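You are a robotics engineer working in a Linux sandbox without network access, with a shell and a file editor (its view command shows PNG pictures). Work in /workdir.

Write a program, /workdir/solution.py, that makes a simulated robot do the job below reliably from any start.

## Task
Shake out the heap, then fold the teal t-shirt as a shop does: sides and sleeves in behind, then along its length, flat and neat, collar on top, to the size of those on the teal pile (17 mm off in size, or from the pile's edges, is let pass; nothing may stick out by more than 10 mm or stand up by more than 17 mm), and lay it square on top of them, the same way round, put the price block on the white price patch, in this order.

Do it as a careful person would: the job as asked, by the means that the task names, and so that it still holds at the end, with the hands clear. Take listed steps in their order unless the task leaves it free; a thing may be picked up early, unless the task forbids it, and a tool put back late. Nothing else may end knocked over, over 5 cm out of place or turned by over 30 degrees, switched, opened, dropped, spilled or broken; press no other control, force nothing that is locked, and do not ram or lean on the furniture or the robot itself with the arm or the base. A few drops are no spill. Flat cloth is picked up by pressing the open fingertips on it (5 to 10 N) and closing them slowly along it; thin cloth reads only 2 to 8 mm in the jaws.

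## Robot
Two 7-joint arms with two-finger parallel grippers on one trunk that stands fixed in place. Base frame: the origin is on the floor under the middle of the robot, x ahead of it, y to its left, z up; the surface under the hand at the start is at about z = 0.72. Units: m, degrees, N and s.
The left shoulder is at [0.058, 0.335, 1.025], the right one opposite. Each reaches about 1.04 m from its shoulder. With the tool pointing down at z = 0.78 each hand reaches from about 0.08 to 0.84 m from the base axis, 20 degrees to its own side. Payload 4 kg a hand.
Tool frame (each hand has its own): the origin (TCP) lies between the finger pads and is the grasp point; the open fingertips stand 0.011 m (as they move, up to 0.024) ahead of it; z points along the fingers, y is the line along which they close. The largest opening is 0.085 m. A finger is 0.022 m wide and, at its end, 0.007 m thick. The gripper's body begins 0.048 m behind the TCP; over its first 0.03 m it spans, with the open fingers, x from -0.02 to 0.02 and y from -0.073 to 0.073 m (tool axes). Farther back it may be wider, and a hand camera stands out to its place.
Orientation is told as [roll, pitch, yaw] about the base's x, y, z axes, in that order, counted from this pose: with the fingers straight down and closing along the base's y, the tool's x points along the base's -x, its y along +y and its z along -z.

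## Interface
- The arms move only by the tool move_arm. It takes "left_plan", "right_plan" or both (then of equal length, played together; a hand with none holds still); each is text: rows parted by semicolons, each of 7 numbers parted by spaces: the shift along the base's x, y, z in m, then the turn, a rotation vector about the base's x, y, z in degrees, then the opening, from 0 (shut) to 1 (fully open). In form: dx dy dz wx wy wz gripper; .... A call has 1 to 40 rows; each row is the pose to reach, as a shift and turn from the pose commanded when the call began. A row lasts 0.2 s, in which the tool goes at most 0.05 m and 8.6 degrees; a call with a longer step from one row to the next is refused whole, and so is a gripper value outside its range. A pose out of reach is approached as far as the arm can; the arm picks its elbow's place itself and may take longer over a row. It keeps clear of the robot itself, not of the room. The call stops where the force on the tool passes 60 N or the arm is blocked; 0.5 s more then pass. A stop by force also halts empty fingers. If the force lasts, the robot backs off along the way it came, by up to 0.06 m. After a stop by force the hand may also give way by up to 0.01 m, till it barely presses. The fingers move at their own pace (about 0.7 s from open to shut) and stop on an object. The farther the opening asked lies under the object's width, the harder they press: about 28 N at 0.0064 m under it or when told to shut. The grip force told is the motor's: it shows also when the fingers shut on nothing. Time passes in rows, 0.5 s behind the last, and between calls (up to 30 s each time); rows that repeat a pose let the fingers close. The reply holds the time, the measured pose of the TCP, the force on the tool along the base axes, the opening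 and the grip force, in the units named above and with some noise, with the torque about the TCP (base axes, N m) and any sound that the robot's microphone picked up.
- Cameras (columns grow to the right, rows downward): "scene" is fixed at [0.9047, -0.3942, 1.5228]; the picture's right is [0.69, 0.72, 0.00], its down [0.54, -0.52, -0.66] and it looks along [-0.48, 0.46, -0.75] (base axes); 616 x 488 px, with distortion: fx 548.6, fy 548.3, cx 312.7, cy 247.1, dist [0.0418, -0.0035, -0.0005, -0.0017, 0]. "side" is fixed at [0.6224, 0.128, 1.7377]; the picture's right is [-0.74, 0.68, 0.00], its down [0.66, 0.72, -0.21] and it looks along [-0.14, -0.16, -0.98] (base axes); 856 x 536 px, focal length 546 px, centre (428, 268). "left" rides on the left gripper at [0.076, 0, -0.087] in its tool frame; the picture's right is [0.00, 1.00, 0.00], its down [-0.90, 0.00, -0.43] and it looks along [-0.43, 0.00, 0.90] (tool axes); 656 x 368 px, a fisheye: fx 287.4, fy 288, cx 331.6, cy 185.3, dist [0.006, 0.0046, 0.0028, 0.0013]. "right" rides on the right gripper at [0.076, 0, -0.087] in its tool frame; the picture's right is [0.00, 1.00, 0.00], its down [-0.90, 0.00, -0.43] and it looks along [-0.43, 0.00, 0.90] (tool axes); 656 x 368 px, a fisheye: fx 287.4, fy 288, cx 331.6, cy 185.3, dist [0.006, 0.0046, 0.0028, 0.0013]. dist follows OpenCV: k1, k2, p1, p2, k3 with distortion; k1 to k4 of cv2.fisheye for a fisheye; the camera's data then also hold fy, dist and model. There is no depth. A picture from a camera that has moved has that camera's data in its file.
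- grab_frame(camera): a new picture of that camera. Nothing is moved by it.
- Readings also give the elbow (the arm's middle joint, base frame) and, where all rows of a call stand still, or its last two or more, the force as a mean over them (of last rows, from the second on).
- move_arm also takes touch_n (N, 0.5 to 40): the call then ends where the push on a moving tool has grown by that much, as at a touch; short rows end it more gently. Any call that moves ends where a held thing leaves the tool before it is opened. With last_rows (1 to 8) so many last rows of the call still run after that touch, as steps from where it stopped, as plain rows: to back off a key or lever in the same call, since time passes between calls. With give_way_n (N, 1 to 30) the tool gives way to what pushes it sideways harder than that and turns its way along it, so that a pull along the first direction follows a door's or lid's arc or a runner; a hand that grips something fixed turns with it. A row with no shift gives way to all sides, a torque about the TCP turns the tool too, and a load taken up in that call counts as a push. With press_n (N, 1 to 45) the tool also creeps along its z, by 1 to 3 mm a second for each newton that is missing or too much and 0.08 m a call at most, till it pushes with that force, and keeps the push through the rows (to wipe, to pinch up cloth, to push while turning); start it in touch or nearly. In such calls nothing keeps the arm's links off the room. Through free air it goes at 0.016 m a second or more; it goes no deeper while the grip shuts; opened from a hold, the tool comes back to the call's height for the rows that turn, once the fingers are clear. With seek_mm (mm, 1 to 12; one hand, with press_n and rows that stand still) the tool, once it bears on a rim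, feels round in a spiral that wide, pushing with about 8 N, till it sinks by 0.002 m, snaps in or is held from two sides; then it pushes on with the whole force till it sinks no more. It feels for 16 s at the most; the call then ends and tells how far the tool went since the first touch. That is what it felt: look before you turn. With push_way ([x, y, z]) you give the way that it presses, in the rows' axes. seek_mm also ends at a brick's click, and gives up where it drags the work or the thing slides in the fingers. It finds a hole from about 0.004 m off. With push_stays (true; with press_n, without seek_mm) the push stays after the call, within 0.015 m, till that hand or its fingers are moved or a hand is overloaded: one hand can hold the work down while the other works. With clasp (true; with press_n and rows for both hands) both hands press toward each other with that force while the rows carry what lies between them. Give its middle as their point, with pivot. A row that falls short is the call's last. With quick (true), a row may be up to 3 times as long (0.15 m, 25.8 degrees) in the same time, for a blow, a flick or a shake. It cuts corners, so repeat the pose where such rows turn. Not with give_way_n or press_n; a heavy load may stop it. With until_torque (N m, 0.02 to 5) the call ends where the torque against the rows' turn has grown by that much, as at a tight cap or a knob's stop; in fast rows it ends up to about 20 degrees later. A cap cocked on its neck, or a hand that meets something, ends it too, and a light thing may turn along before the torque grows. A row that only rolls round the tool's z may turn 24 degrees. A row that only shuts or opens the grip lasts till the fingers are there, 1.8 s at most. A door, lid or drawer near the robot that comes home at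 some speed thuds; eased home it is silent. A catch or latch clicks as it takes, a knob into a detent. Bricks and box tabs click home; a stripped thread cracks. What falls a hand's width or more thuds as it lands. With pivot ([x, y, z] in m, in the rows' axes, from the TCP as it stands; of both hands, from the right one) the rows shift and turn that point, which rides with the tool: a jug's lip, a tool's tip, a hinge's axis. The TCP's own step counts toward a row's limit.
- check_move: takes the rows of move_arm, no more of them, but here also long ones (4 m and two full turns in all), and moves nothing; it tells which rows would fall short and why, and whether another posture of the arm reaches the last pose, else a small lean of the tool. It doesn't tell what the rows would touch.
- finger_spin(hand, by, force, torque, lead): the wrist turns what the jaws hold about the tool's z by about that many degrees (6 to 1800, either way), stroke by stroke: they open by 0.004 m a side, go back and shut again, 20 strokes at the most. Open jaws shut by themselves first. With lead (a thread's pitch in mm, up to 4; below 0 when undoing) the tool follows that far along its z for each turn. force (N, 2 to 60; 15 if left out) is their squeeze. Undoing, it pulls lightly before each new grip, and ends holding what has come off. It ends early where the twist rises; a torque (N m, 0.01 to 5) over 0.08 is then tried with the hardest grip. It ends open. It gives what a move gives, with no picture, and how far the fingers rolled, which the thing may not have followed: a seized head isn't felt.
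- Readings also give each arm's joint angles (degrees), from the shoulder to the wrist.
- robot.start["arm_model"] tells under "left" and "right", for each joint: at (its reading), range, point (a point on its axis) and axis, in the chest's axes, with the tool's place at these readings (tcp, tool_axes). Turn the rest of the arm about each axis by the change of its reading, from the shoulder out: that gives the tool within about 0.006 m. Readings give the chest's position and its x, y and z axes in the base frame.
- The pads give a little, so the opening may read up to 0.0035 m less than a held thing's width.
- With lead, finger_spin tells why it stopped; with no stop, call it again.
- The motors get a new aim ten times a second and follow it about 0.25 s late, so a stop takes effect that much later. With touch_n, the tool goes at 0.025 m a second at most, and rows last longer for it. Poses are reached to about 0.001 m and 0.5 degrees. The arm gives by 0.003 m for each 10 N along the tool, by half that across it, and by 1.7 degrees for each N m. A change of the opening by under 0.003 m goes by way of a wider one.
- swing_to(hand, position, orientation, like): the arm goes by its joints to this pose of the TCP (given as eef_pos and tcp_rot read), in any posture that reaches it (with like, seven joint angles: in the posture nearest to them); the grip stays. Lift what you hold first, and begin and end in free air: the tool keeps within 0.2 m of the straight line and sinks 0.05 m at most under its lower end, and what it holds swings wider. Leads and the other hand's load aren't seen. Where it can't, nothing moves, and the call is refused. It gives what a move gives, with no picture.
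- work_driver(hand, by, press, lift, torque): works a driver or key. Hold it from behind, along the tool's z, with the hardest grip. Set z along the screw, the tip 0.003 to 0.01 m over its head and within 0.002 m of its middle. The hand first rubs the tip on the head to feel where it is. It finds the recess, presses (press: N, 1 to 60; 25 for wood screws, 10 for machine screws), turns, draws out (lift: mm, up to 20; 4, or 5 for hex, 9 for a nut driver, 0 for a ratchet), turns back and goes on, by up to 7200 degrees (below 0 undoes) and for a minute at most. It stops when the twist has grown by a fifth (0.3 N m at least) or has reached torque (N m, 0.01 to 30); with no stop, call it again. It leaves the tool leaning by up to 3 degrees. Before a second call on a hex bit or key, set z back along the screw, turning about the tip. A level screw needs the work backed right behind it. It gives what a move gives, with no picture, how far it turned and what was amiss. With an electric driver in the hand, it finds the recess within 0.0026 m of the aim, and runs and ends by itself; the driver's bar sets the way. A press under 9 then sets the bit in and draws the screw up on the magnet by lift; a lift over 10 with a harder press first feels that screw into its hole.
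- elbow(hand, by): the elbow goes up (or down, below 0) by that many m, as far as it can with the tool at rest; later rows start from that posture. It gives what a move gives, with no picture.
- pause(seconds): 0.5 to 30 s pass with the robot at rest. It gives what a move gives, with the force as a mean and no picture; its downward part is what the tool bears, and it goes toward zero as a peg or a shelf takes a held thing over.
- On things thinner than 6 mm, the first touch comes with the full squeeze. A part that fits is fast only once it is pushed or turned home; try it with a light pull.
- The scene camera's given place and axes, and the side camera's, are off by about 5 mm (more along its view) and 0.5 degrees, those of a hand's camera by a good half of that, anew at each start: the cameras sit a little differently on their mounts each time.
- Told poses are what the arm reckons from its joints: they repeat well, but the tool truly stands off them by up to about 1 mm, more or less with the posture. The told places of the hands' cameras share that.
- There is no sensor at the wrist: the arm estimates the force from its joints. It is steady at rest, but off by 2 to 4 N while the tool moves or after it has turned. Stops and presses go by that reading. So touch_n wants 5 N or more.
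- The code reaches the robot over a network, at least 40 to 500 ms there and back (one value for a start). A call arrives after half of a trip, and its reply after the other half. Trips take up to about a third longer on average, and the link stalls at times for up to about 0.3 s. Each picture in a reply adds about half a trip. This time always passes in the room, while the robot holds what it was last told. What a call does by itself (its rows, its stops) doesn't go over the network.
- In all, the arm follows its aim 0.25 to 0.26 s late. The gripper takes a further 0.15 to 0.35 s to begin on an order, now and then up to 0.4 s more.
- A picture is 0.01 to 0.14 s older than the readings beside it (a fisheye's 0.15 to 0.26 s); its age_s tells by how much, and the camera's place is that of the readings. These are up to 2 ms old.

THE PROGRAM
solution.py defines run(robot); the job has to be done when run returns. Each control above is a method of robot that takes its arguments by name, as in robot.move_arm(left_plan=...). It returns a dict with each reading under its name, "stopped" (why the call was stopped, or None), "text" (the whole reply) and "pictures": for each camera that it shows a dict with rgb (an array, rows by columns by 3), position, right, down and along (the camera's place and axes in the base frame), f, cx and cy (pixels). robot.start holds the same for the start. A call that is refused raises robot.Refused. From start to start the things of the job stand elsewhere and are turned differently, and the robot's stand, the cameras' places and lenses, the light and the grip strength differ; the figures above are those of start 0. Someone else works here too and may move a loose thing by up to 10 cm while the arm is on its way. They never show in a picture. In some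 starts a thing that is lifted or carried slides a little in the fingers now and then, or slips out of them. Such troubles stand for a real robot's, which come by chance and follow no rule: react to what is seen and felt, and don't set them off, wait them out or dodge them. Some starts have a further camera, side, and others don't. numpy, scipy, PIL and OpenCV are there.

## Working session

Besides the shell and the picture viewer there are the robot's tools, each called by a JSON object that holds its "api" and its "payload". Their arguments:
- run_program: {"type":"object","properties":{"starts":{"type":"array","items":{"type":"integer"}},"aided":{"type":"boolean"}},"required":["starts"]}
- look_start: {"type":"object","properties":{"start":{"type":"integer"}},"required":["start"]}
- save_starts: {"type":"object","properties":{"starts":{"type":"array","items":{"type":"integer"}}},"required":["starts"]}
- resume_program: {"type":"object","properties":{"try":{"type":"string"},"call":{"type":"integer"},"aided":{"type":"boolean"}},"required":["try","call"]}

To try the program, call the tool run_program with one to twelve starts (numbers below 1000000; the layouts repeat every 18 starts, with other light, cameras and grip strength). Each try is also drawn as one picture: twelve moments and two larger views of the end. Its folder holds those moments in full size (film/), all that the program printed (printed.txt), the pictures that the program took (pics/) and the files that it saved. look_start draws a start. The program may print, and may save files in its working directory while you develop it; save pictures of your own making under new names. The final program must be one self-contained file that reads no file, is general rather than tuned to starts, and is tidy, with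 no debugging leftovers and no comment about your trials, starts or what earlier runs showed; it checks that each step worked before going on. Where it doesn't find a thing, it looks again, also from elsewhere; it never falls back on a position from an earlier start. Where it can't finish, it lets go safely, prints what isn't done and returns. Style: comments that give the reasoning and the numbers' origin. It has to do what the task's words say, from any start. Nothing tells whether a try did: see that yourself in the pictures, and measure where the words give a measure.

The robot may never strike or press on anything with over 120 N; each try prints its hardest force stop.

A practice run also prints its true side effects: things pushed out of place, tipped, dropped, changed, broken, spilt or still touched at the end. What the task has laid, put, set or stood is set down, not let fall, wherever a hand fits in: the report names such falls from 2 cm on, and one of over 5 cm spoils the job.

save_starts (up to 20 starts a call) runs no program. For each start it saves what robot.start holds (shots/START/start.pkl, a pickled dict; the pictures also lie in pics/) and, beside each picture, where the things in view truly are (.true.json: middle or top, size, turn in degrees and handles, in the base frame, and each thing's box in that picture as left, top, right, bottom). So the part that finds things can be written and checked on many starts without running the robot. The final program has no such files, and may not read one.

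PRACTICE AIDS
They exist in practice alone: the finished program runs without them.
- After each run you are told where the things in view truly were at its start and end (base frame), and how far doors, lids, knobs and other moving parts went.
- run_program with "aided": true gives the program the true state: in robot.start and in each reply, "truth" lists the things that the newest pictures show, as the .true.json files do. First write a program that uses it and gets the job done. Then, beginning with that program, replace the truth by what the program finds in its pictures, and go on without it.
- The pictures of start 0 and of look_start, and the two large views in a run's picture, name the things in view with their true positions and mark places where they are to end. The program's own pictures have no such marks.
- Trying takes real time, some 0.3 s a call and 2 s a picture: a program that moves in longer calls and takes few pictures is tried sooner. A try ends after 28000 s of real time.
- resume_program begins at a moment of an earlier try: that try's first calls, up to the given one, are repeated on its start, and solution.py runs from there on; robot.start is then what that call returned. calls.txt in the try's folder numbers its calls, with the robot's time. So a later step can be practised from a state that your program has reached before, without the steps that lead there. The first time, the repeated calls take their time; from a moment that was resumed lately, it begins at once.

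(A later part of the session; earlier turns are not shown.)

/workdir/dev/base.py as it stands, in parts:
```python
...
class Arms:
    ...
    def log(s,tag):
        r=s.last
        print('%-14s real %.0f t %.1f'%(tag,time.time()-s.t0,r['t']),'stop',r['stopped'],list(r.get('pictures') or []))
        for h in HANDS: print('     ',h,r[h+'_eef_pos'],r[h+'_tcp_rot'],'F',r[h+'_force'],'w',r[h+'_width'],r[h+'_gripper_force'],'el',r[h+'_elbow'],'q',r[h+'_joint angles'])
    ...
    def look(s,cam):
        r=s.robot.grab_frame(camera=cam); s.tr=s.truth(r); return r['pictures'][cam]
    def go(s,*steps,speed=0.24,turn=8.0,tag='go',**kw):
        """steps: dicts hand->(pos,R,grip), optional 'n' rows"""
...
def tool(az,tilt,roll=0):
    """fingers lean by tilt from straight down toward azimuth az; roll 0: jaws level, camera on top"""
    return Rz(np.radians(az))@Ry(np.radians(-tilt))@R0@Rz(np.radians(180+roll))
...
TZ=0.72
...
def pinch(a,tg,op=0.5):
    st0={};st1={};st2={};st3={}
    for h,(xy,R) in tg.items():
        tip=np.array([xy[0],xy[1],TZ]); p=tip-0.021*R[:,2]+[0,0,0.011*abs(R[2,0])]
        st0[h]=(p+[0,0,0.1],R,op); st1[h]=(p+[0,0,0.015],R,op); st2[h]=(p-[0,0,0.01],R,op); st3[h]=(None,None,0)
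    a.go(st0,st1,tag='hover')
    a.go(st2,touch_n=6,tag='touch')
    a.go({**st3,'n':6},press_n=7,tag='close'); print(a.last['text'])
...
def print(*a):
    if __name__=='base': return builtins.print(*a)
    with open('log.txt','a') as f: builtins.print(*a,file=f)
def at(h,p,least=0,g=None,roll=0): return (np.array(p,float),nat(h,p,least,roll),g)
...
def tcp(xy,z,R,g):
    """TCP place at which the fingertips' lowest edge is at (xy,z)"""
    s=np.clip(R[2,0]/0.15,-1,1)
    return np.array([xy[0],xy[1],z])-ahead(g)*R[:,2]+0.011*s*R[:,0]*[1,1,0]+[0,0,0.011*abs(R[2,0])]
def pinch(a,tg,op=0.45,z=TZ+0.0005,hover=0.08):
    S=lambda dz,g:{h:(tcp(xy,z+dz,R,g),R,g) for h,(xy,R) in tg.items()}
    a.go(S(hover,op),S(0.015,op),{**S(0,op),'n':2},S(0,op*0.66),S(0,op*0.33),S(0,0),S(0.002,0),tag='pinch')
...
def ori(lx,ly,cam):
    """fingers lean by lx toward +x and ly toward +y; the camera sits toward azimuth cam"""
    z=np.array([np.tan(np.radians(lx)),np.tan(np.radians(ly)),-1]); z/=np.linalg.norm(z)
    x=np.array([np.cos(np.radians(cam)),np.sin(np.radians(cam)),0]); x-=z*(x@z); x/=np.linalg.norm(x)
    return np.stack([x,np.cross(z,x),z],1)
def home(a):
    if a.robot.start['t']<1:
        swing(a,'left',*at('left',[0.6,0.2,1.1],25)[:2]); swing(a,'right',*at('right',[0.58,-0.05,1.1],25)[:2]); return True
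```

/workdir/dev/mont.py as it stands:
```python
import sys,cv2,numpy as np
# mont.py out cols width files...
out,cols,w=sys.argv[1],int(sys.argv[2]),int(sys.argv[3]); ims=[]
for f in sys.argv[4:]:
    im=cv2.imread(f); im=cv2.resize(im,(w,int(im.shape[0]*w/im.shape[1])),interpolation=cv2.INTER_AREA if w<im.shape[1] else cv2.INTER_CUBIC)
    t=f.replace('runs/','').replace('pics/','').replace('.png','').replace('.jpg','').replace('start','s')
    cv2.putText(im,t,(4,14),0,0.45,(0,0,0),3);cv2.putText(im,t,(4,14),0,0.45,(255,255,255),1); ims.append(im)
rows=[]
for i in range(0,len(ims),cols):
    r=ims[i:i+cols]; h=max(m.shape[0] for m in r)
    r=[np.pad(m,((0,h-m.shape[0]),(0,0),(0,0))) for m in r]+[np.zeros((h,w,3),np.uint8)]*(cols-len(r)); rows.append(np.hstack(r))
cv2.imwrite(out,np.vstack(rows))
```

```bash
cd /workdir; cat dev/cam.py dev/tv.py dev/lg.sh dev/mock.py dev/kin.py; cat dev/e1.py dev/e2.py dev/e3.py dev/e4.py
```

```text
import numpy as np, cv2, json
def project(c, P):
    P=np.asarray(P,float); d=P-np.asarray(c['position'])
    x=d@np.asarray(c['right']); y=d@np.asarray(c['down']); z=d@np.asarray(c['along'])
    f=c['f']; fy=c.get('fy',f); k=c.get('dist')
    if c.get('model')=='fisheye':
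        r=np.hypot(x,y)+1e-12; th=np.arctan2(r,z); t2=th*th
        s=th*(1+t2*(k[0]+t2*(k[1]+t2*(k[2]+t2*k[3]))))/r
        a,b=x*s,y*s
    else:
        z=np.maximum(z,1e-3); a,b=x/z,y/z
        if k is not None:
            r2=np.minimum(a*a+b*b,2); g=1+r2*(k[0]+r2*(k[1]+r2*k[4]))
            a,b=a*g+2*k[2]*a*b+k[3]*(r2+2*a*a), b*g+k[2]*(r2+2*b*b)+2*k[3]*a*b
    return np.stack([f*a+c['cx'],fy*b+c['cy']],-1)
def top(c,z=0.72,x0=0.4,x1=1.25,y0=-0.5,y1=0.55,res=0.001):
    xs=np.arange(x1,x0,-res); ys=np.arange(y1,y0,-res)
    X,Y=np.meshgrid(xs,ys,indexing='ij')
    uv=project(c,np.stack([X,Y,np.full_like(X,z)],-1)).astype(np.float32)
    return cv2.remap(c['rgb'],uv[...,0],uv[...,1],cv2.INTER_CUBIC)
def grid(im,x0=0.4,x1=1.25,y0=-0.5,y1=0.55,res=0.001):
    im=im.copy()
    for x in np.arange(np.ceil(x0*10)/10,x1,0.1):
        r=int((x1-x)/res); cv2.line(im,(0,r),(12,r),(255,0,0),1); cv2.putText(im,'%.1f'%x,(14,r+4),0,0.4,(255,0,0))
        for y in np.arange(np.ceil(y0*10)/10,y1,0.1):
            c=int((y1-y)/res); cv2.drawMarker(im,(c,r),(255,0,0),0,5)
    for y in np.arange(np.ceil(y0*10)/10,y1,0.1):
        c=int((y1-y)/res); cv2.putText(im,'%.1f'%y,(c-10,12),0,0.4,(255,0,0))
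    return im
def load(p):
    c=json.load(open(p.replace('.png','.json'))); c['rgb']=cv2.imread(p)[...,::-1].copy(); return c
import sys,glob; sys.path.insert(0,'/workdir/dev')
from cam import *
# tv.py cols files...   (prefix r: raw)
o=[]; k=dict(x0=0.46,x1=1.02,y0=-0.15,y1=0.45,res=0.00125); cols=int(sys.argv[1])
for f in sys.argv[2:]:
    if f.startswith('r:'):
        im=cv2.imread(f[2:])[...,::-1]; h,w=im.shape[:2]; s=max(448/h,480/w)*0.85; im=cv2.resize(im,None,fx=s,fy=s,interpolation=cv2.INTER_CUBIC); x=(im.shape[1]-480)//2; im=im[:448,max(x,0):max(x,0)+480]; im=np.pad(im,((0,448-im.shape[0]),(0,480-im.shape[1]),(0,0))).copy()
    elif f.startswith('p:'):
        kk=dict(x0=0.6,x1=0.936,y0=-0.42,y1=-0.06,res=0.00075); im=grid(top(load(f[2:]),z=0.78,**kk),**kk)[:448,:480].copy()
    else: im=grid(top(load(f),z=0.725,**k),**k)[:448,:480].copy()
    cv2.putText(im,f.replace('runs/','').replace('pics/','').replace('.png',''),(60,440),0,0.45,(255,255,255)); o.append(im)
o+=[o[0]*0]*(-len(o)%cols)
cv2.imwrite('/workdir/pics/m.png',np.vstack([np.hstack(o[i:i+cols]) for i in range(0,len(o),cols)])[...,::-1])
R=$(ls -dt runs/*|head -1); echo $R; sed 's/el \[.*//; s/.*top_z/   top_z/; s/\] \[[-0-9., ]*\] F/] F/' $R/log.txt | tr -d '\n' | sed 's/\([a-z]* * real\|   top_z\)/\n\1/g' | sed 's/  */ /g; s/stop None \[\]//' | cut -c1-200; echo
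import sys; sys.path.insert(0,'/workdir/dev')
from kin import *
import json,runpy,os
def spheres(h,q,w=0.5):
    p,R,P,A=fk(h,q); S=[]
    for a,b,r in ((P[1],P[3],0.05),(P[3],P[5],0.047),(P[5],p-0.11*R[:,2],0.044)):
        for t in np.linspace(0,1,12): S.append([*(a*(1-t)+b*t),r])
    for l,r in (([0.076,0,-0.1],0.028),([0.06,0.03,-0.17],0.02),([0.06,-0.03,-0.17],0.02),([0,0.04+0.013*w,-0.065],0.022),([0,-0.04-0.013*w,-0.065],0.022),([0,0.005+0.042*w,0.005],0.013),([0,-0.005-0.042*w,0.005],0.013),([0,0.015+0.04*w,-0.025],0.016),([0,-0.015-0.04*w,-0.025],0.016)):
        S.append([*(p+R@l),r])
    return np.array(S)
def gap(A,B): return (np.linalg.norm(A[:,None,:3]-B[None,:,:3],axis=2)-A[:,None,3]-B[None,:,3]).min()
class Mock:
    class Refused(Exception): pass
    def __init__(s,n=3,verbose=False):
        s.start=pickle.load(open(f'/workdir/shots/{n}/start.pkl','rb')); s.start['truth']=json.load(open(f'/workdir/shots/{n}/pics/000_side.true.json'))['things']
        s.q={h:np.array(s.start[h+'_joint angles']) for h in HANDS}; s.g={h:1 for h in HANDS}; s.t=0; s.n=0; s.verbose=verbose
    def reply(s):
        s.n+=1; r=dict(s.start); r['t']=s.t
        for h in HANDS:
            p,R,P,A=fk(h,s.q[h]); r[h+'_eef_pos']=p.round(4).tolist(); r[h+'_tcp_rot']=Rot.from_matrix(R@R0.T).as_euler('xyz',degrees=True).round(1).tolist()
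            r[h+'_joint angles']=s.q[h].round(1).tolist(); r[h+'_width']=max(0.003,s.g[h]*0.085); r[h+'_elbow']=P[3].round(3).tolist()
        return r
    def grab_frame(s,camera): return s.reply()
    def pause(s,seconds): s.t+=seconds; return s.reply()
    def elbow(s,hand,by): return s.reply()
    def swing_to(s,hand,position,orientation,like):
        s.q[hand]=solve(hand,like,np.array(position),rpy(*orientation)); s.t+=5; return s.reply()
    def move_arm(s,left_plan=None,right_plan=None,**kw):
        rows={h:np.array([[float(v) for v in r.split()] for r in t.split(';')]) for h,t in zip(HANDS,(left_plan,right_plan)) if t}
        N=len(next(iter(rows.values()))); assert all(len(r)==N for r in rows.values()) and N<=40
        z={h:fk(h,s.q[h])[:2] for h in HANDS}; w={}; k=3 if kw.get('quick') else 1
        def note(key,v,lim):
            if v<lim: w[key]=round(float(min(w.get(key,9e9),v)),3)
        for i in range(N):
            for h,r in rows.items():
                pr=r[i-1] if i else np.zeros(7)
                assert np.linalg.norm(r[i,:3]-pr[:3])<=0.05*k and np.degrees((Rot.from_rotvec(r[i,3:6],degrees=True)*Rot.from_rotvec(pr[3:6],degrees=True).inv()).magnitude())<=8.6*k,'long step'
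                p=z[h][0]+r[i,:3]; q=solve(h,s.q[h],p,Rot.from_rotvec(r[i,3:6],degrees=True).as_matrix()@z[h][1]); s.g[h]=r[i,6]
                note(h+' jump',-np.abs(q-s.q[h]).max(),-20*k); s.q[h]=q
                note(h+' short',-np.linalg.norm(fk(h,q)[0]-p),-0.002); lim=np.array(AM[h]['range']); m=np.minimum(q-lim[:,0],lim[:,1]-q)
                note(h+' joint%d'%(m.argmin()+1),m.min(),5)
            L,Rr=(spheres(h,s.q[h],s.g[h]) for h in HANDS)
            note('arms',gap(L,Rr),0.04); note('wall',(0.505-L[:,1]-L[:,3]).min(),0.03)
            note('post',(np.hypot(np.maximum(0,0.72-Rr[:,0]),np.maximum(0,Rr[:,1]+0.39))-Rr[:,3]).min(),0.03)
        s.t+=0.2*N+0.5
        if w or s.verbose: builtins.print('call',s.n+1,'rows',N,w,{h:s.q[h].round().astype(int).tolist() for h in rows})
        return s.reply()
if __name__=='__main__':
    import warnings; warnings.simplefilter('ignore')
    os.makedirs('/tmp/mock',exist_ok=True); os.chdir('/tmp/mock'); open('log.txt','w'); m=Mock(int(sys.argv[1]) if len(sys.argv)>1 else 3)
    g=runpy.run_path('/workdir/solution.py'); g.get('main',g['run'])(m); builtins.print('mock ok, t',m.t,'calls',m.n)
import sys; sys.path.insert(0,'/workdir/dev')
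from base import *
AM=pickle.load(open('/workdir/shots/0/start.pkl','rb'))['arm_model']
def fk(h,q):
    m=AM[h]; R=np.eye(3); t=np.zeros(3); P=[];A=[]
    for i in range(7):
        p=np.array(m['point'][i]); ax=np.array(m['axis'][i]); ax/=np.linalg.norm(ax)
        P.append(R@p+t+[0,0,1.025]); A.append(R@ax)
        Ri=Rot.from_rotvec(ax*np.radians(q[i]-m['at'][i])).as_matrix(); t=t+R@(p-Ri@p); R=R@Ri
    return R@m['tcp']+t+[0,0,1.025], R@np.array(m['tool_axes']).T, np.array(P), np.array(A)
def solve(h,q,p,R,lam=0.02,w=0.3):
    q=np.array(q,float)
    for it in range(100):
        pp,RR,P,A=fk(h,q); e=np.r_[p-pp,w*Rot.from_matrix(R@RR.T).as_rotvec()]
        if np.abs(e).max()<2e-4: break
        J=np.vstack([np.cross(A,pp-P).T,w*A.T]); q+=np.degrees(J.T@np.linalg.solve(J@J.T+lam**2*np.eye(6),e))
    return q
def follow(h,q,p,R,n=20):
    p0,R1,_,_=fk(h,q); w=Rot.from_matrix(R@R1.T).as_rotvec(); Q=[]
    for a in np.linspace(0,1,n+1)[1:]:
        q=solve(h,q,p0*(1-a)+np.array(p)*a,Rot.from_rotvec(w*a).as_matrix()@R1); Q.append(q)
    return np.array(Q)
if __name__=='__main__':
    q=[12.2, 17.4, -1.0, 90.3, -0.6, 47.4, 2.1]
    print(follow('right',q,[0.5,-0.2,1.05],tool(50,95))[-1].round(1),[-69.9, 99.4, -93.9, 139.5, -8.7, -19.3, 104.3])
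    Q=follow('right',q,[0.45,-0.2,1.15],tool(35,65))[-1];print(Q.round(1),[17.3, -17.9, 19.7, 134.7, -80.9, 29.6, 102.7])
    print(follow('right',Q,[0.6,0,1.15],tool(30,30))[-1].round(1),[24.2, 23.8, -12.4, 65.3, 7.8, 61.7, -6.0])
    print(follow('left',[8.1, 16.2, 0.7, 92.0, -1.9, 47.0, 3.4],[0.7,0.15,0.95],tool(-10,25))[-1].round(1),[18.6, 36.3, 2.7, 78.5, 2.3, 40.5, -8.3])
def main(robot):
    a=Arms(robot); T=a.truth(robot.start)
    swing(a,'left',[0.6,0.25,1.05],nat('left',[0.6,0.25,1.05],25))
    swing(a,'right',[0.6,-0.1,1.05],nat('right',[0.6,-0.1,1.05],25))
    c=np.array(T['centre']); k=max((2,3),key=lambda k:np.linalg.norm(T['own_corners'][k]-c)); s=np.array(T['own_corners'][k])
    d=(c-s)[:2]; d/=np.linalg.norm(d); xy=s[:2]+0.008*d
    R=nat('left',[*xy,0.74]); p=np.array([*xy,TZ])-0.024*R[:,2]+[0,0,0.011*abs(R[2,0])]
    a.go({'left':(p+[0,0,0.1],R,0.4)},{'left':(p+[0,0,0.02],R,0.4)},{'left':(p,R,0.4),'n':3},{'left':(p+[0,0,0.001],R,0),'n':6},{'n':2})
    P=[0.75,0.12,1.42]
    a.go({'left':(a.pos('left')+[0,0,0.1],None,None)},{'left':at('left',P,45),'right':at('right',[0.58,0.0,1.0],90,0.6)})
    a.robot.pause(seconds=1.5)
    a.look('right'); s=np.array(a.tr['own_corners'][5-k])+[0,0,0.012]
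    R=nat('right',s,90)
    a.go({'right':(s-0.07*R[:,2],R,0.6)})
    a.look('right'); s=np.array(a.tr['own_corners'][5-k])+[0,0,0.012]
    a.go({'right':(s-0.003*R[:,2],R,0.6),'n':4},{'right':(None,None,0)},{'n':2})
    a.look('right')
    a.go({'left':at('left',[0.8,0.28,1.25],70),'right':at('right',[0.8,0.0,1.2],70)},{'left':at('left',[0.85,0.33,1.2],60),'right':at('right',[0.85,-0.06,1.2],60)})
    a.look('side'); a.look('scene')
    def both(x,z,t): return {'left':at('left',[x,0.33,z],t),'right':at('right',[x,-0.06,z],t)}
    a.go(both(0.95,1.12,60),both(0.93,1.06,60),both(0.66,0.78,30),both(0.62,0.755,30))
    a.go({'left':(None,None,0.5),'right':(None,None,0.5),'n':3},both(0.6,0.85,30),{'left':at('left',[0.6,0.25,1.1],25,1),'right':at('right',[0.6,0.0,1.1],25,1)})
    a.look('left');a.look('right');a.look('side')
    a.log('end')
def main(robot):
    a=Arms(robot); a.look('left'); C=a.tr['own_corners']; c=a.tr['centre']
    i,j=(0,1) if C[0][1]>C[1][1] else (1,0)
    L=inset(C[i],C[j],c,0.014,0.014); Rr=inset(C[j],C[i],c,0.014,0.014)
    pinch(a,{'left':(L,nat('left',[*L,0.74])),'right':(Rr,nat('right',[*Rr,0.74]))})
    a.look('left')
    def both(x,z,t,g=None,w=0.143): return {'left':at('left',[x,0.13+w,z],t,g),'right':at('right',[x,0.13-w,z],t,g)}
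    a.go(both(0.88,0.9,40),both(0.86,1.22,50),both(0.93,1.2,50),{'n':5})
    a.look('side')
    a.go(both(0.9,1.14,50),both(0.58,0.79,30),{**both(0.54,0.755,25),'speed':0.1})
    a.go(both(0.535,0.755,25,0.4),both(0.5,0.78,25),both(0.5,0.85,25))
    overview(a); a.look('right'); a.log('end')
def main(robot):
    a=Arms(robot)
    if robot.start['t']<1:
        swing(a,'left',*at('left',[0.6,0.2,1.1],25)[:2]); swing(a,'right',*at('right',[0.58,-0.05,1.1],25)[:2])
    yc=0.127
    def m(p,w): return (p,(p[0],2*(yc+w)-p[1]))
    a.go({'left':([0.8,0.3,0.9],tool(0,20),0.45),'right':([0.52,0.05,0.9],tool(20,20),0.45)})
    fold(a,{'left':(*m((0.812,0.325),0.095),tool(0,20),tool(0,20)),'right':(*m((0.53,0.272),0.088),tool(20,25),tool(20,25))})
    a.go({'left':([0.65,0.25,0.95],tool(0,20),1),'right':([0.55,-0.05,0.95],tool(20,20),1)})
    overview(a)
    a.go({'left':([0.8,0.0,0.9],tool(-15,35),0.45),'right':([0.52,-0.05,0.9],tool(15,25),0.45)})
    fold(a,{'left':(*m((0.812,-0.066),-0.095),tool(-15,33),tool(-5,30)),'right':(*m((0.53,-0.018),-0.088),tool(20,20),tool(20,20))})
    a.go({'left':([0.65,0.25,0.95],tool(0,20),1),'right':([0.55,-0.05,0.95],tool(20,20),1)})
    overview(a); a.look('right'); a.log('end')
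def main(robot):
    a=Arms(robot)
    if robot.start['t']<1:
        swing(a,'left',*at('left',[0.6,0.2,1.1],25)[:2]); swing(a,'right',*at('right',[0.58,-0.05,1.1],25)[:2])
    a.go({'left':([0.55,0.22,0.95],ori(0,-15,90),0.45),'right':([0.55,0.0,0.95],ori(0,20,-90),0.45)})
    fold(a,{'left':((0.512,0.172),(0.812,0.172),ori(0,-15,90),ori(25,-18,90)),'right':((0.512,0.082),(0.812,0.082),ori(0,20,-90),ori(30,27,-90))},zend=0.025,wipe=0.02)
    a.go({'left':([0.6,0.22,0.95],ori(0,-15,90),0.45),'right':([0.55,0.0,0.95],ori(0,20,-90),0.45)})
    overview(a); a.look('right')
    a.go({'left':([0.66,0.15,0.92],ori(0,-8,-90),0.45),'right':at('right',[0.58,-0.18,1.0],45)})
    R=ori(0,-8,-90)
    pinch(a,{'left':((0.69,0.127),R)},op=0.7)
    a.look('left')
    a.go({'left':([0.72,0.127,0.85],R,0)},{'left':([0.74,0.127,1.02],R,0)},{'left':([0.62,0.127,1.02],R,0),'right':at('right',[0.5,-0.15,0.95],50)},{'n':4})
    a.look('right'); a.look('scene')
    a.go({'left':([0.63,0.127,0.95],R,0)},{'left':([0.74,0.127,0.82],R,0)},{'left':([0.78,0.127,0.765],ori(10,-15,-90),0)})
    a.go({'left':([0.785,0.127,0.765],None,0.4),'n':3},{'left':([0.82,0.127,0.77],ori(20,-15,-90),0.4),'n':3},{'left':([0.8,0.127,0.9],None,0.4)})
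    overview(a); a.look('right')
    a.log('end')
```

View /workdir/start0/pics/000_side.png

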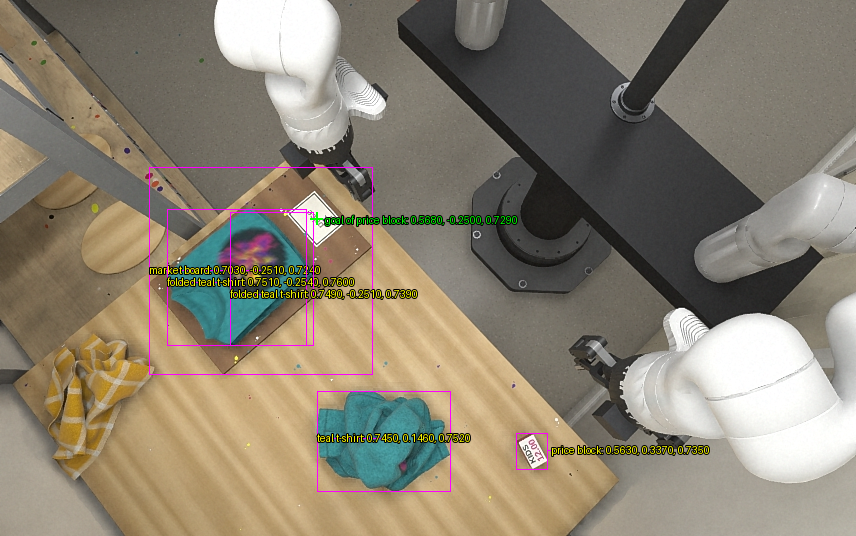

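```bash
cd /workdir; ls runs/010_start0 runs/010_start0/pics runs/010_start0/film; cat runs/010_start0/calls.txt | cut -c1-100 | tail -30; cat shots/0/pics/000_side.true.json
```

```text
runs/010_start0:
calls.txt
film
film.png
log.txt
pics
printed.txt
solution.py

runs/010_start0/film:
00_73s.png
01_85s.png
02_91s.png
03_98s.png
04_107s.png
05_113s.png
06_132s.png
07_141s.png
08_152s.png
09_155s.png
10_164s.png
11_165s.png

runs/010_start0/pics:
062_right.json
062_right.png
072_left.json
072_left.png
073_right.json
073_right.png
077_left.json
077_left.png
079_right.json
079_right.png
080_scene.json
080_scene.png
085_left.json
085_left.png
086_right.json
086_right.png
33 93.7 s move_arm
34 95.2 s move_arm
35 95.4 s grab_frame
36 98.5 s move_arm
37 107.1 s move_arm
38 110.3 s move_arm
39 112.8 s move_arm
40 115.2 s move_arm
41 117.4 s move_arm
42 117.6 s grab_frame
43 117.8 s grab_frame
44 123.6 s move_arm
45 132.4 s move_arm
46 135.6 s move_arm
47 138.0 s move_arm
48 140.8 s move_arm
49 144.6 s move_arm
50 144.8 s grab_frame
51 145.1 s grab_frame
52 147.8 s move_arm
53 151.7 s move_arm
54 151.8 s grab_frame
55 154.2 s move_arm
56 154.4 s grab_frame
57 154.6 s grab_frame
58 158.0 s move_arm
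59 161.2 s move_arm
60 164.1 s move_arm
61 164.2 s grab_frame
62 164.5 s grab_frame
{"time_s": 0.0, "things": [{"name": "teal t-shirt", "centre": [0.745, 0.146, 0.752], "corners": [[0.793, 0.028, 0.728], [0.843, 0.102, 0.722], [0.675, 0.245, 0.724], [0.644, 0.197, 0.723]], "top_z": 0.831, "own_corners": [[0.666, 0.141, 0.721], [0.738, 0.151, 0.721], [0.794, 0.048, 0.721], [0.69, 0.223, 0.721]], "lies_open": 0.2, "neck": [0.829, 0.124, 0.725], "box": [317, 391, 450, 491]}, {"name": "price block", "centre": [0.563, 0.337, 0.735], "size": [0.05, 0.03, 0.03], "yaw": -105.0, "tilt": 0, "foot_top_z": [0.72, 0.75], "box": [516, 433, 547, 469]}, {"name": "white price patch", "top": [0.568, -0.25, 0.729], "size": [0.09, 0.07], "yaw": -90.0}, {"name": "market board", "centre": [0.703, -0.251, 0.724], "size": [0.23, 0.36, 0.009], "yaw": -90.0, "tilt": 0, "foot_top_z": [0.72, 0.729], "box": [149, 167, 372, 374]}, {"name": "folded teal t-shirt", "centre": [0.751, -0.254, 0.76], "size": [0.189, 0.229, 0.021], "yaw": -89.0, "tilt": 0, "foot_top_z": [0.75, 0.771], "box": [167, 209, 306, 345]}, {"name": "folded teal t-shirt", "centre": [0.749, -0.251, 0.739], "size": [0.189, 0.229, 0.021], "yaw": -92.0, "tilt": 0, "foot_top_z": [0.727, 0.751], "box": [230, 212, 313, 345]}]}
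```

```bash
cd /workdir; R=runs/010_start0/pics; python3 dev/tv.py 3 $R/062_right.png $R/072_left.png r:$R/079_right.png r:$R/080_scene.png $R/085_left.png r:$R/086_right.png
```

```text
(no output)
```

View /workdir/pics/m.png

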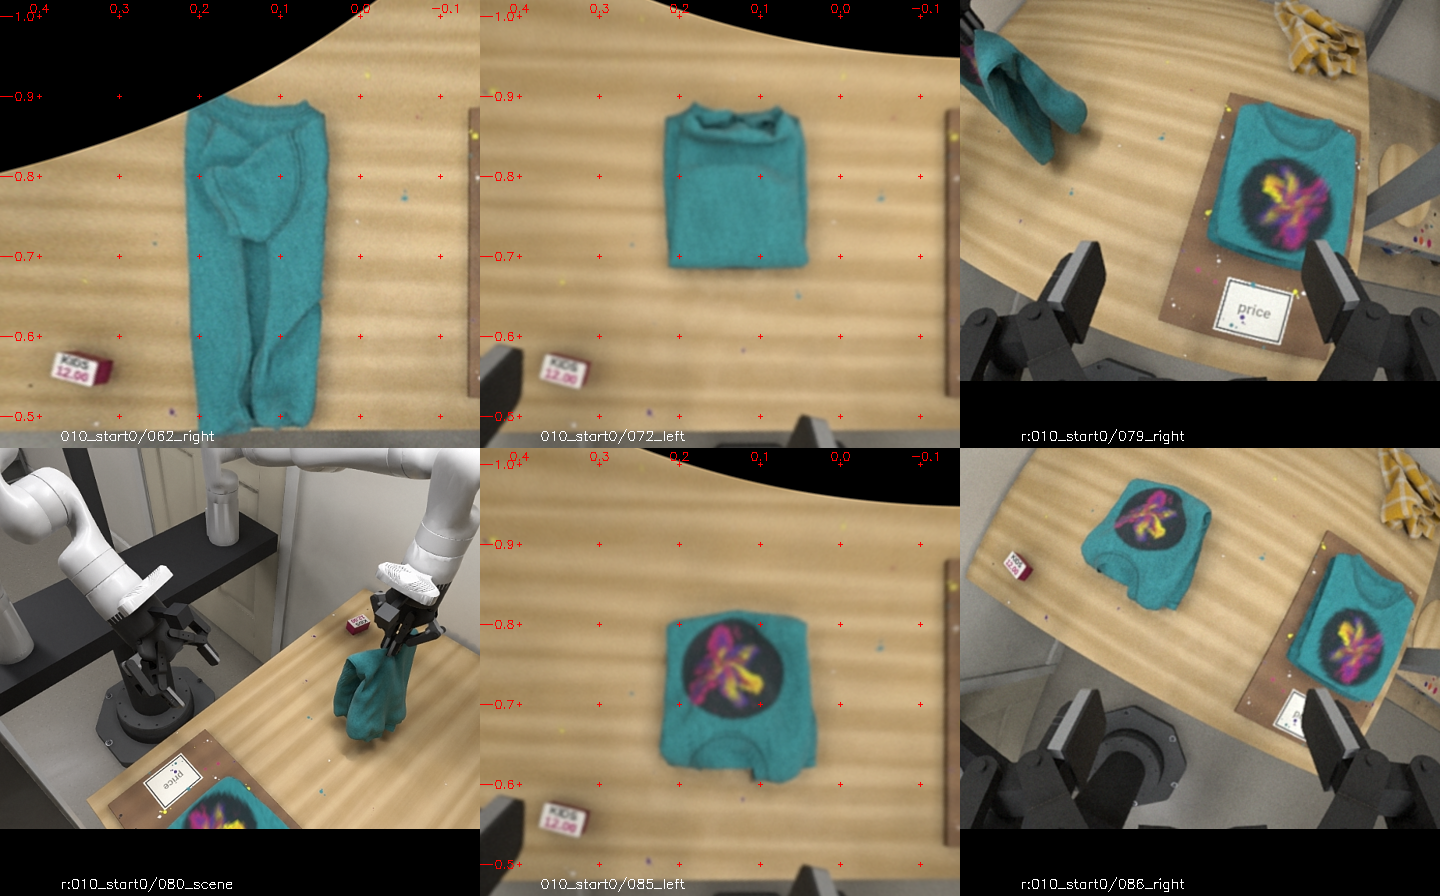

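```bash
cd /workdir; cat > dev/e5.py <<'EOF'
def stereo(a,h,x,y,z=0.93):
    for dy in (-0.05,0.05):
        a.go({h:([x-0.03,y+dy,z],tool(0,25),1)}); a.look(h)
def press(a):
    a.go({'right':at('right',[0.52,-0.15,0.95],40,1)}); stereo(a,'left',0.58,0.127)
    a.go({'right':at('right',[0.5,-0.03,0.79],70,1),'left':([0.6,0.25,0.9],ori(5,0,-90),0)}); a.look('right')
    R=ori(0,0,-90)
    for x in (0.52,0.57,0.62):
        S=lambda z:{'left':(tcp((x,0.198),TZ+z,R,0.2),R,0.2)}
        a.go(S(0.04),S(0.015),{**S(0.001),'n':2},{'n':2},tag='press');a.go(S(0.04))
    a.go({'left':([0.6,0.3,0.9],R,0)}); a.look('right')
    a.go({'right':at('right',[0.45,-0.2,0.85],70,1)})
    R=ori(0,-8,-90); S=lambda x,y,z:{'left':(tcp((x,y),TZ+z,R,0),R,0)}
    a.go(S(0.68,0.05,0.06),S(0.68,0.05,0.008),{**S(0.5,0.06,0.008),'speed':0.1},S(0.5,0.06,0.05))
    stereo(a,'left',0.58,0.127)
def carry(a):
    a.go({'right':at('right',[0.52,-0.15,0.95],40,1)}); stereo(a,'left',0.79,0.127)
    R=ori(0,25,90)
    a.go({'left':at('left',[0.6,0.3,1.0],45)},{'right':([0.62,0.08,0.92],R,0.7)})
    pinch(a,{'right':((0.695,0.127),R)},op=0.8)
    a.go({'right':([0.72,0.127,0.85],ori(12,28,90),0)},{'right':([0.7,0.08,1.0],ori(20,28,90),0)},{'right':([0.62,-0.08,1.05],ori(0,0,90),0)},{'right':([0.62,-0.15,1.05],ori(0,0,0),0)},{'right':([0.62,-0.254,1.05],ori(0,0,-90),0)})
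    def S(x,z,t,g=0): R=ori(t,0,-90); return {'right':(np.array([x,-0.254,0.771+z])-0.015*R[:,2],R,g)}
    x0=0.66
    a.go({**S(x0+0.25,0.26,50),'left':at('left',[0.72,0.02,0.82],70,1)},{'n':4}); a.look('left')
    a.go(S(x0+0.25,0.2,50),S(x0+0.17,0.14,50),speed=0.12); a.look('left')
    a.go(S(x0+0.08,0.08,55),speed=0.12); a.look('left')
    a.go(S(x0+0.02,0.035,58),S(x0,0.022,58),speed=0.12); a.look('left')
    a.go({**S(x0-0.003,0.024,58,0.3),'n':2},{**S(x0-0.006,0.024,58,0.3),'n':2},{**S(x0-0.04,0.028,55,0.3),'n':4},S(x0-0.05,0.1,50,0.3)); a.look('left')
    a.go({'left':at('left',[0.6,0.2,0.95],50,1),'right':([0.68,-0.25,1.0],tool(0,25),1)}); stereo(a,'right',0.75,-0.24,0.98)
def main(robot):
    a=Arms(robot); print(time.time())
    if home(a): press(a); carry(a)
    elif robot.start['t']<120: press(a)
    else: carry(a)
    a.log('end'); print(time.time())
EOF
cat dev/base.py dev/e5.py > solution.py; python3 dev/mock.py
```

```text
call 8 rows 12 {'right joint4': 1.398} {'left': [-8, 39, -28, 83, 22, 58, 65], 'right': [31, 70, -3, 139, 1, -99, 4]}
call 18 rows 4 {'right joint4': -14.048, 'right joint6': -25.367} {'right': [19, 86, 2, 166, 1, -142, -1]}
call 24 rows 4 {'right jump': -44.641, 'right joint4': -16.682} {'right': [21, 14, 0, 128, 1, -2, -1]}
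mock ok, t 68.9 calls 46
```

```bash
cd /workdir; sed -i "s/at('right',\[0.45,-0.2,0.85\],70,1)/at('right',[0.5,-0.18,0.92],45,1)/; s/at('right',\[0.5,-0.03,0.79\],70,1)/at('right',[0.52,-0.02,0.79],66,1)/" dev/e5.py; cat dev/base.py dev/e5.py > solution.py; python3 dev/mock.py
```

```text
call 18 rows 5 {'right joint4': 1.207} {'right': [18, 17, -1, 140, 0, -22, 0]}
call 24 rows 1 {'right jump': -20.064} {'right': [20, 14, -1, 128, -1, -2, 1]}
mock ok, t 68.5 calls 46
```

{"api": "resume_program", "payload": {"try": "runs/010_start0", "call": 51, "aided": true}}

```text
start 0: the program ran to its end; ended at 193 s after 23 calls; force stops 0; side effects: none; picture: runs/011_start0/film.png
truly, at the start (base frame, m): teal t-shirt middle [0.745, 0.146, 0.752], its own corners (two of the hem, then the upper outer ends) [[0.666, 0.141, 0.721], [0.738, 0.151, 0.721], [0.794, 0.048, 0.721], [0.69, 0.223, 0.721]], the middle of its top edge [0.829, 0.124, 0.725], 20% lying open; price block middle [0.563, 0.337, 0.735], turned -105.0 degrees; white price patch top [0.568, -0.25, 0.729], turned -90.0 degrees; market board middle [0.703, -0.251, 0.724], turned -90.0 degrees; folded teal t-shirt middle [0.751, -0.254, 0.76], turned -89.0 degrees; folded teal t-shirt middle [0.749, -0.251, 0.739], turned -92.0 degrees
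truly, at the end (base frame, m): teal t-shirt middle [0.762, -0.248, 0.792], its own corners (two of the hem, then the upper outer ends) [[0.866, -0.177, 0.771], [0.856, -0.27, 0.772], [0.793, -0.237, 0.799], [0.793, -0.284, 0.798]], the middle of its top edge [0.862, -0.258, 0.771], 22% lying open; price block middle [0.563, 0.337, 0.735], turned -105.0 degrees; white price patch top [0.568, -0.25, 0.729], turned -90.0 degrees; folded teal t-shirt middle [0.751, -0.254, 0.76], turned -89.0 degrees; folded teal t-shirt middle [0.749, -0.251, 0.739], turned -92.0 degrees; market board middle [0.703, -0.251, 0.724], turned -90.0 degrees; yellow tea towel middle [1.068, -0.274, 0.743], its own corners [[1.048, -0.239, 0.721], [1.015, -0.359, 0.726], [1.049, -0.353, 0.768], [1.193, -0.172, 0.72]], 22% lying open
```

{"api": "resume_program", "payload": {"try": "runs/009_start0", "call": 43, "aided": true}}

```text
start 0: the program ran to its end; ended at 153 s after 21 calls; force stops 0; side effects: none; picture: runs/012_start0/film.png
truly, at the start (base frame, m): teal t-shirt middle [0.745, 0.146, 0.752], its own corners (two of the hem, then the upper outer ends) [[0.666, 0.141, 0.721], [0.738, 0.151, 0.721], [0.794, 0.048, 0.721], [0.69, 0.223, 0.721]], the middle of its top edge [0.829, 0.124, 0.725], 20% lying open; price block middle [0.563, 0.337, 0.735], turned -105.0 degrees; white price patch top [0.568, -0.25, 0.729], turned -90.0 degrees; market board middle [0.703, -0.251, 0.724], turned -90.0 degrees; folded teal t-shirt middle [0.751, -0.254, 0.76], turned -89.0 degrees; folded teal t-shirt middle [0.749, -0.251, 0.739], turned -92.0 degrees
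truly, at the end (base frame, m): teal t-shirt middle [0.688, 0.126, 0.729], its own corners (two of the hem, then the upper outer ends) [[0.475, 0.114, 0.723], [0.497, 0.134, 0.728], [0.794, 0.118, 0.733], [0.799, 0.167, 0.743]], the middle of its top edge [0.886, 0.117, 0.722], 46% lying open; price block middle [0.563, 0.337, 0.735], turned -105.0 degrees; white price patch top [0.568, -0.25, 0.729], turned -90.0 degrees; market board middle [0.703, -0.251, 0.724], turned -90.0 degrees; folded teal t-shirt middle [0.751, -0.254, 0.76], turned -89.0 degrees; folded teal t-shirt middle [0.749, -0.251, 0.739], turned -92.0 degrees
```

```bash
cd /workdir; ls runs | tail -3; for r in $(ls -d runs/* | tail -2); do head -1 $r/log.txt; tail -1 $r/log.txt; done
```

```text
010_start0
011_start0
012_start0
1797982433.5279315
1797982761.4274173
1797982823.247587
1797982927.8671322
```

```bash
cd /workdir; for r in 011 012; do grep -o "top_z': [0-9.]*" runs/${r}_start0/log.txt | tr '\n' ' '; echo; ls runs/${r}_start0/pics | grep png | tr '\n' ' '; echo; done; grep -A2 "^press\|^pinch" runs/01[12]_start0/log.txt | cut -c1-170; python3 dev/mont.py pics/m.png 3 640 runs/011_start0/pics/*.png;  python3 dev/mont.py pics/m2.png 3 640 runs/012_start0/pics/*.png
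```

```text
top_z': 0.771 top_z': 0.771 top_z': 1.04 top_z': 0.92 top_z': 0.879 top_z': 0.848 top_z': 0.847 top_z': 0.847 top_z': 0.847 
074_right.png 078_left.png 080_left.png 087_left.png 089_left.png 091_left.png 093_left.png 095_left.png 099_right.png 101_right.png 
top_z': 0.761 top_z': 0.761 top_z': 0.761 top_z': 0.761 top_z': 0.761 top_z': 0.761 
063_right.png 066_left.png 069_left.png 071_right.png 081_right.png 086_left.png 088_left.png 
runs/011_start0/log.txt:pinch          real 100 t 164.0 stop None []
runs/011_start0/log.txt-      left [0.5995, 0.3004, 1.0] [-0.2, 45.3, 176.6] F [-1.2, 2.0, -4.2] w 0.0853 0.0 el [0.1539, 0.332, 1.435] q [2.3, 12.8, -0.8, 120.9, 8.4, 1.
runs/011_start0/log.txt-      right [0.6963, 0.1266, 0.752] [0.1, 25.2, -90.0] F [0.2, -1.2, 3.8] w 0.0067 6.0 el [0.451, -0.1917, 1.0951] q [20.3, 80.9, -37.1, 26.7, 15.
--
runs/012_start0/log.txt:press          real 29 t 130.6 stop None []
runs/012_start0/log.txt-      left [0.5212, 0.1975, 0.7487] [0.0, -0.1, 90.1] F [-1.0, 2.7, 4.2] w 0.0168 0.1 el [0.373, 0.321, 1.306] q [2.8, 48.4, -20.8, 99.0, 26.1, 37
runs/012_start0/log.txt-      right [0.5199, -0.0202, 0.7901] [0.5, 66.0, -145.6] F [-1.6, -1.8, 1.3] w 0.0853 0.1 el [0.3939, -0.1529, 1.21] q [28.7, 64.0, -6.3, 135.8, 
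--
runs/012_start0/log.txt:press          real 45 t 134.2 stop None []
runs/012_start0/log.txt-      left [0.5711, 0.1986, 0.7481] [0.1, 0.0, 90.1] F [-1.5, 3.5, 3.1] w 0.0168 0.7 el [0.3929, 0.327, 1.282] q [1.6, 52.6, -21.8, 88.5, 25.1, 43
runs/012_start0/log.txt-      right [0.5199, -0.0202, 0.79] [0.5, 66.0, -145.6] F [-1.6, -2.4, 1.0] w 0.0853 0.1 el [0.3939, -0.1529, 1.21] q [28.7, 64.0, -6.3, 135.8, -0
--
runs/012_start0/log.txt:press          real 60 t 137.2 stop None []
runs/012_start0/log.txt-      left [0.621, 0.1984, 0.7484] [-0.4, 0.0, 90.0] F [-1.8, 2.8, 3.9] w 0.0168 0.7 el [0.4111, 0.3268, 1.2559] q [1.5, 57.0, -22.3, 77.4, 24.6, 
runs/012_start0/log.txt-      right [0.5199, -0.0202, 0.79] [0.5, 66.0, -145.6] F [-0.5, -2.3, -0.5] w 0.0853 0.2 el [0.3939, -0.1529, 1.21] q [28.7, 64.0, -6.3, 135.8, -
```

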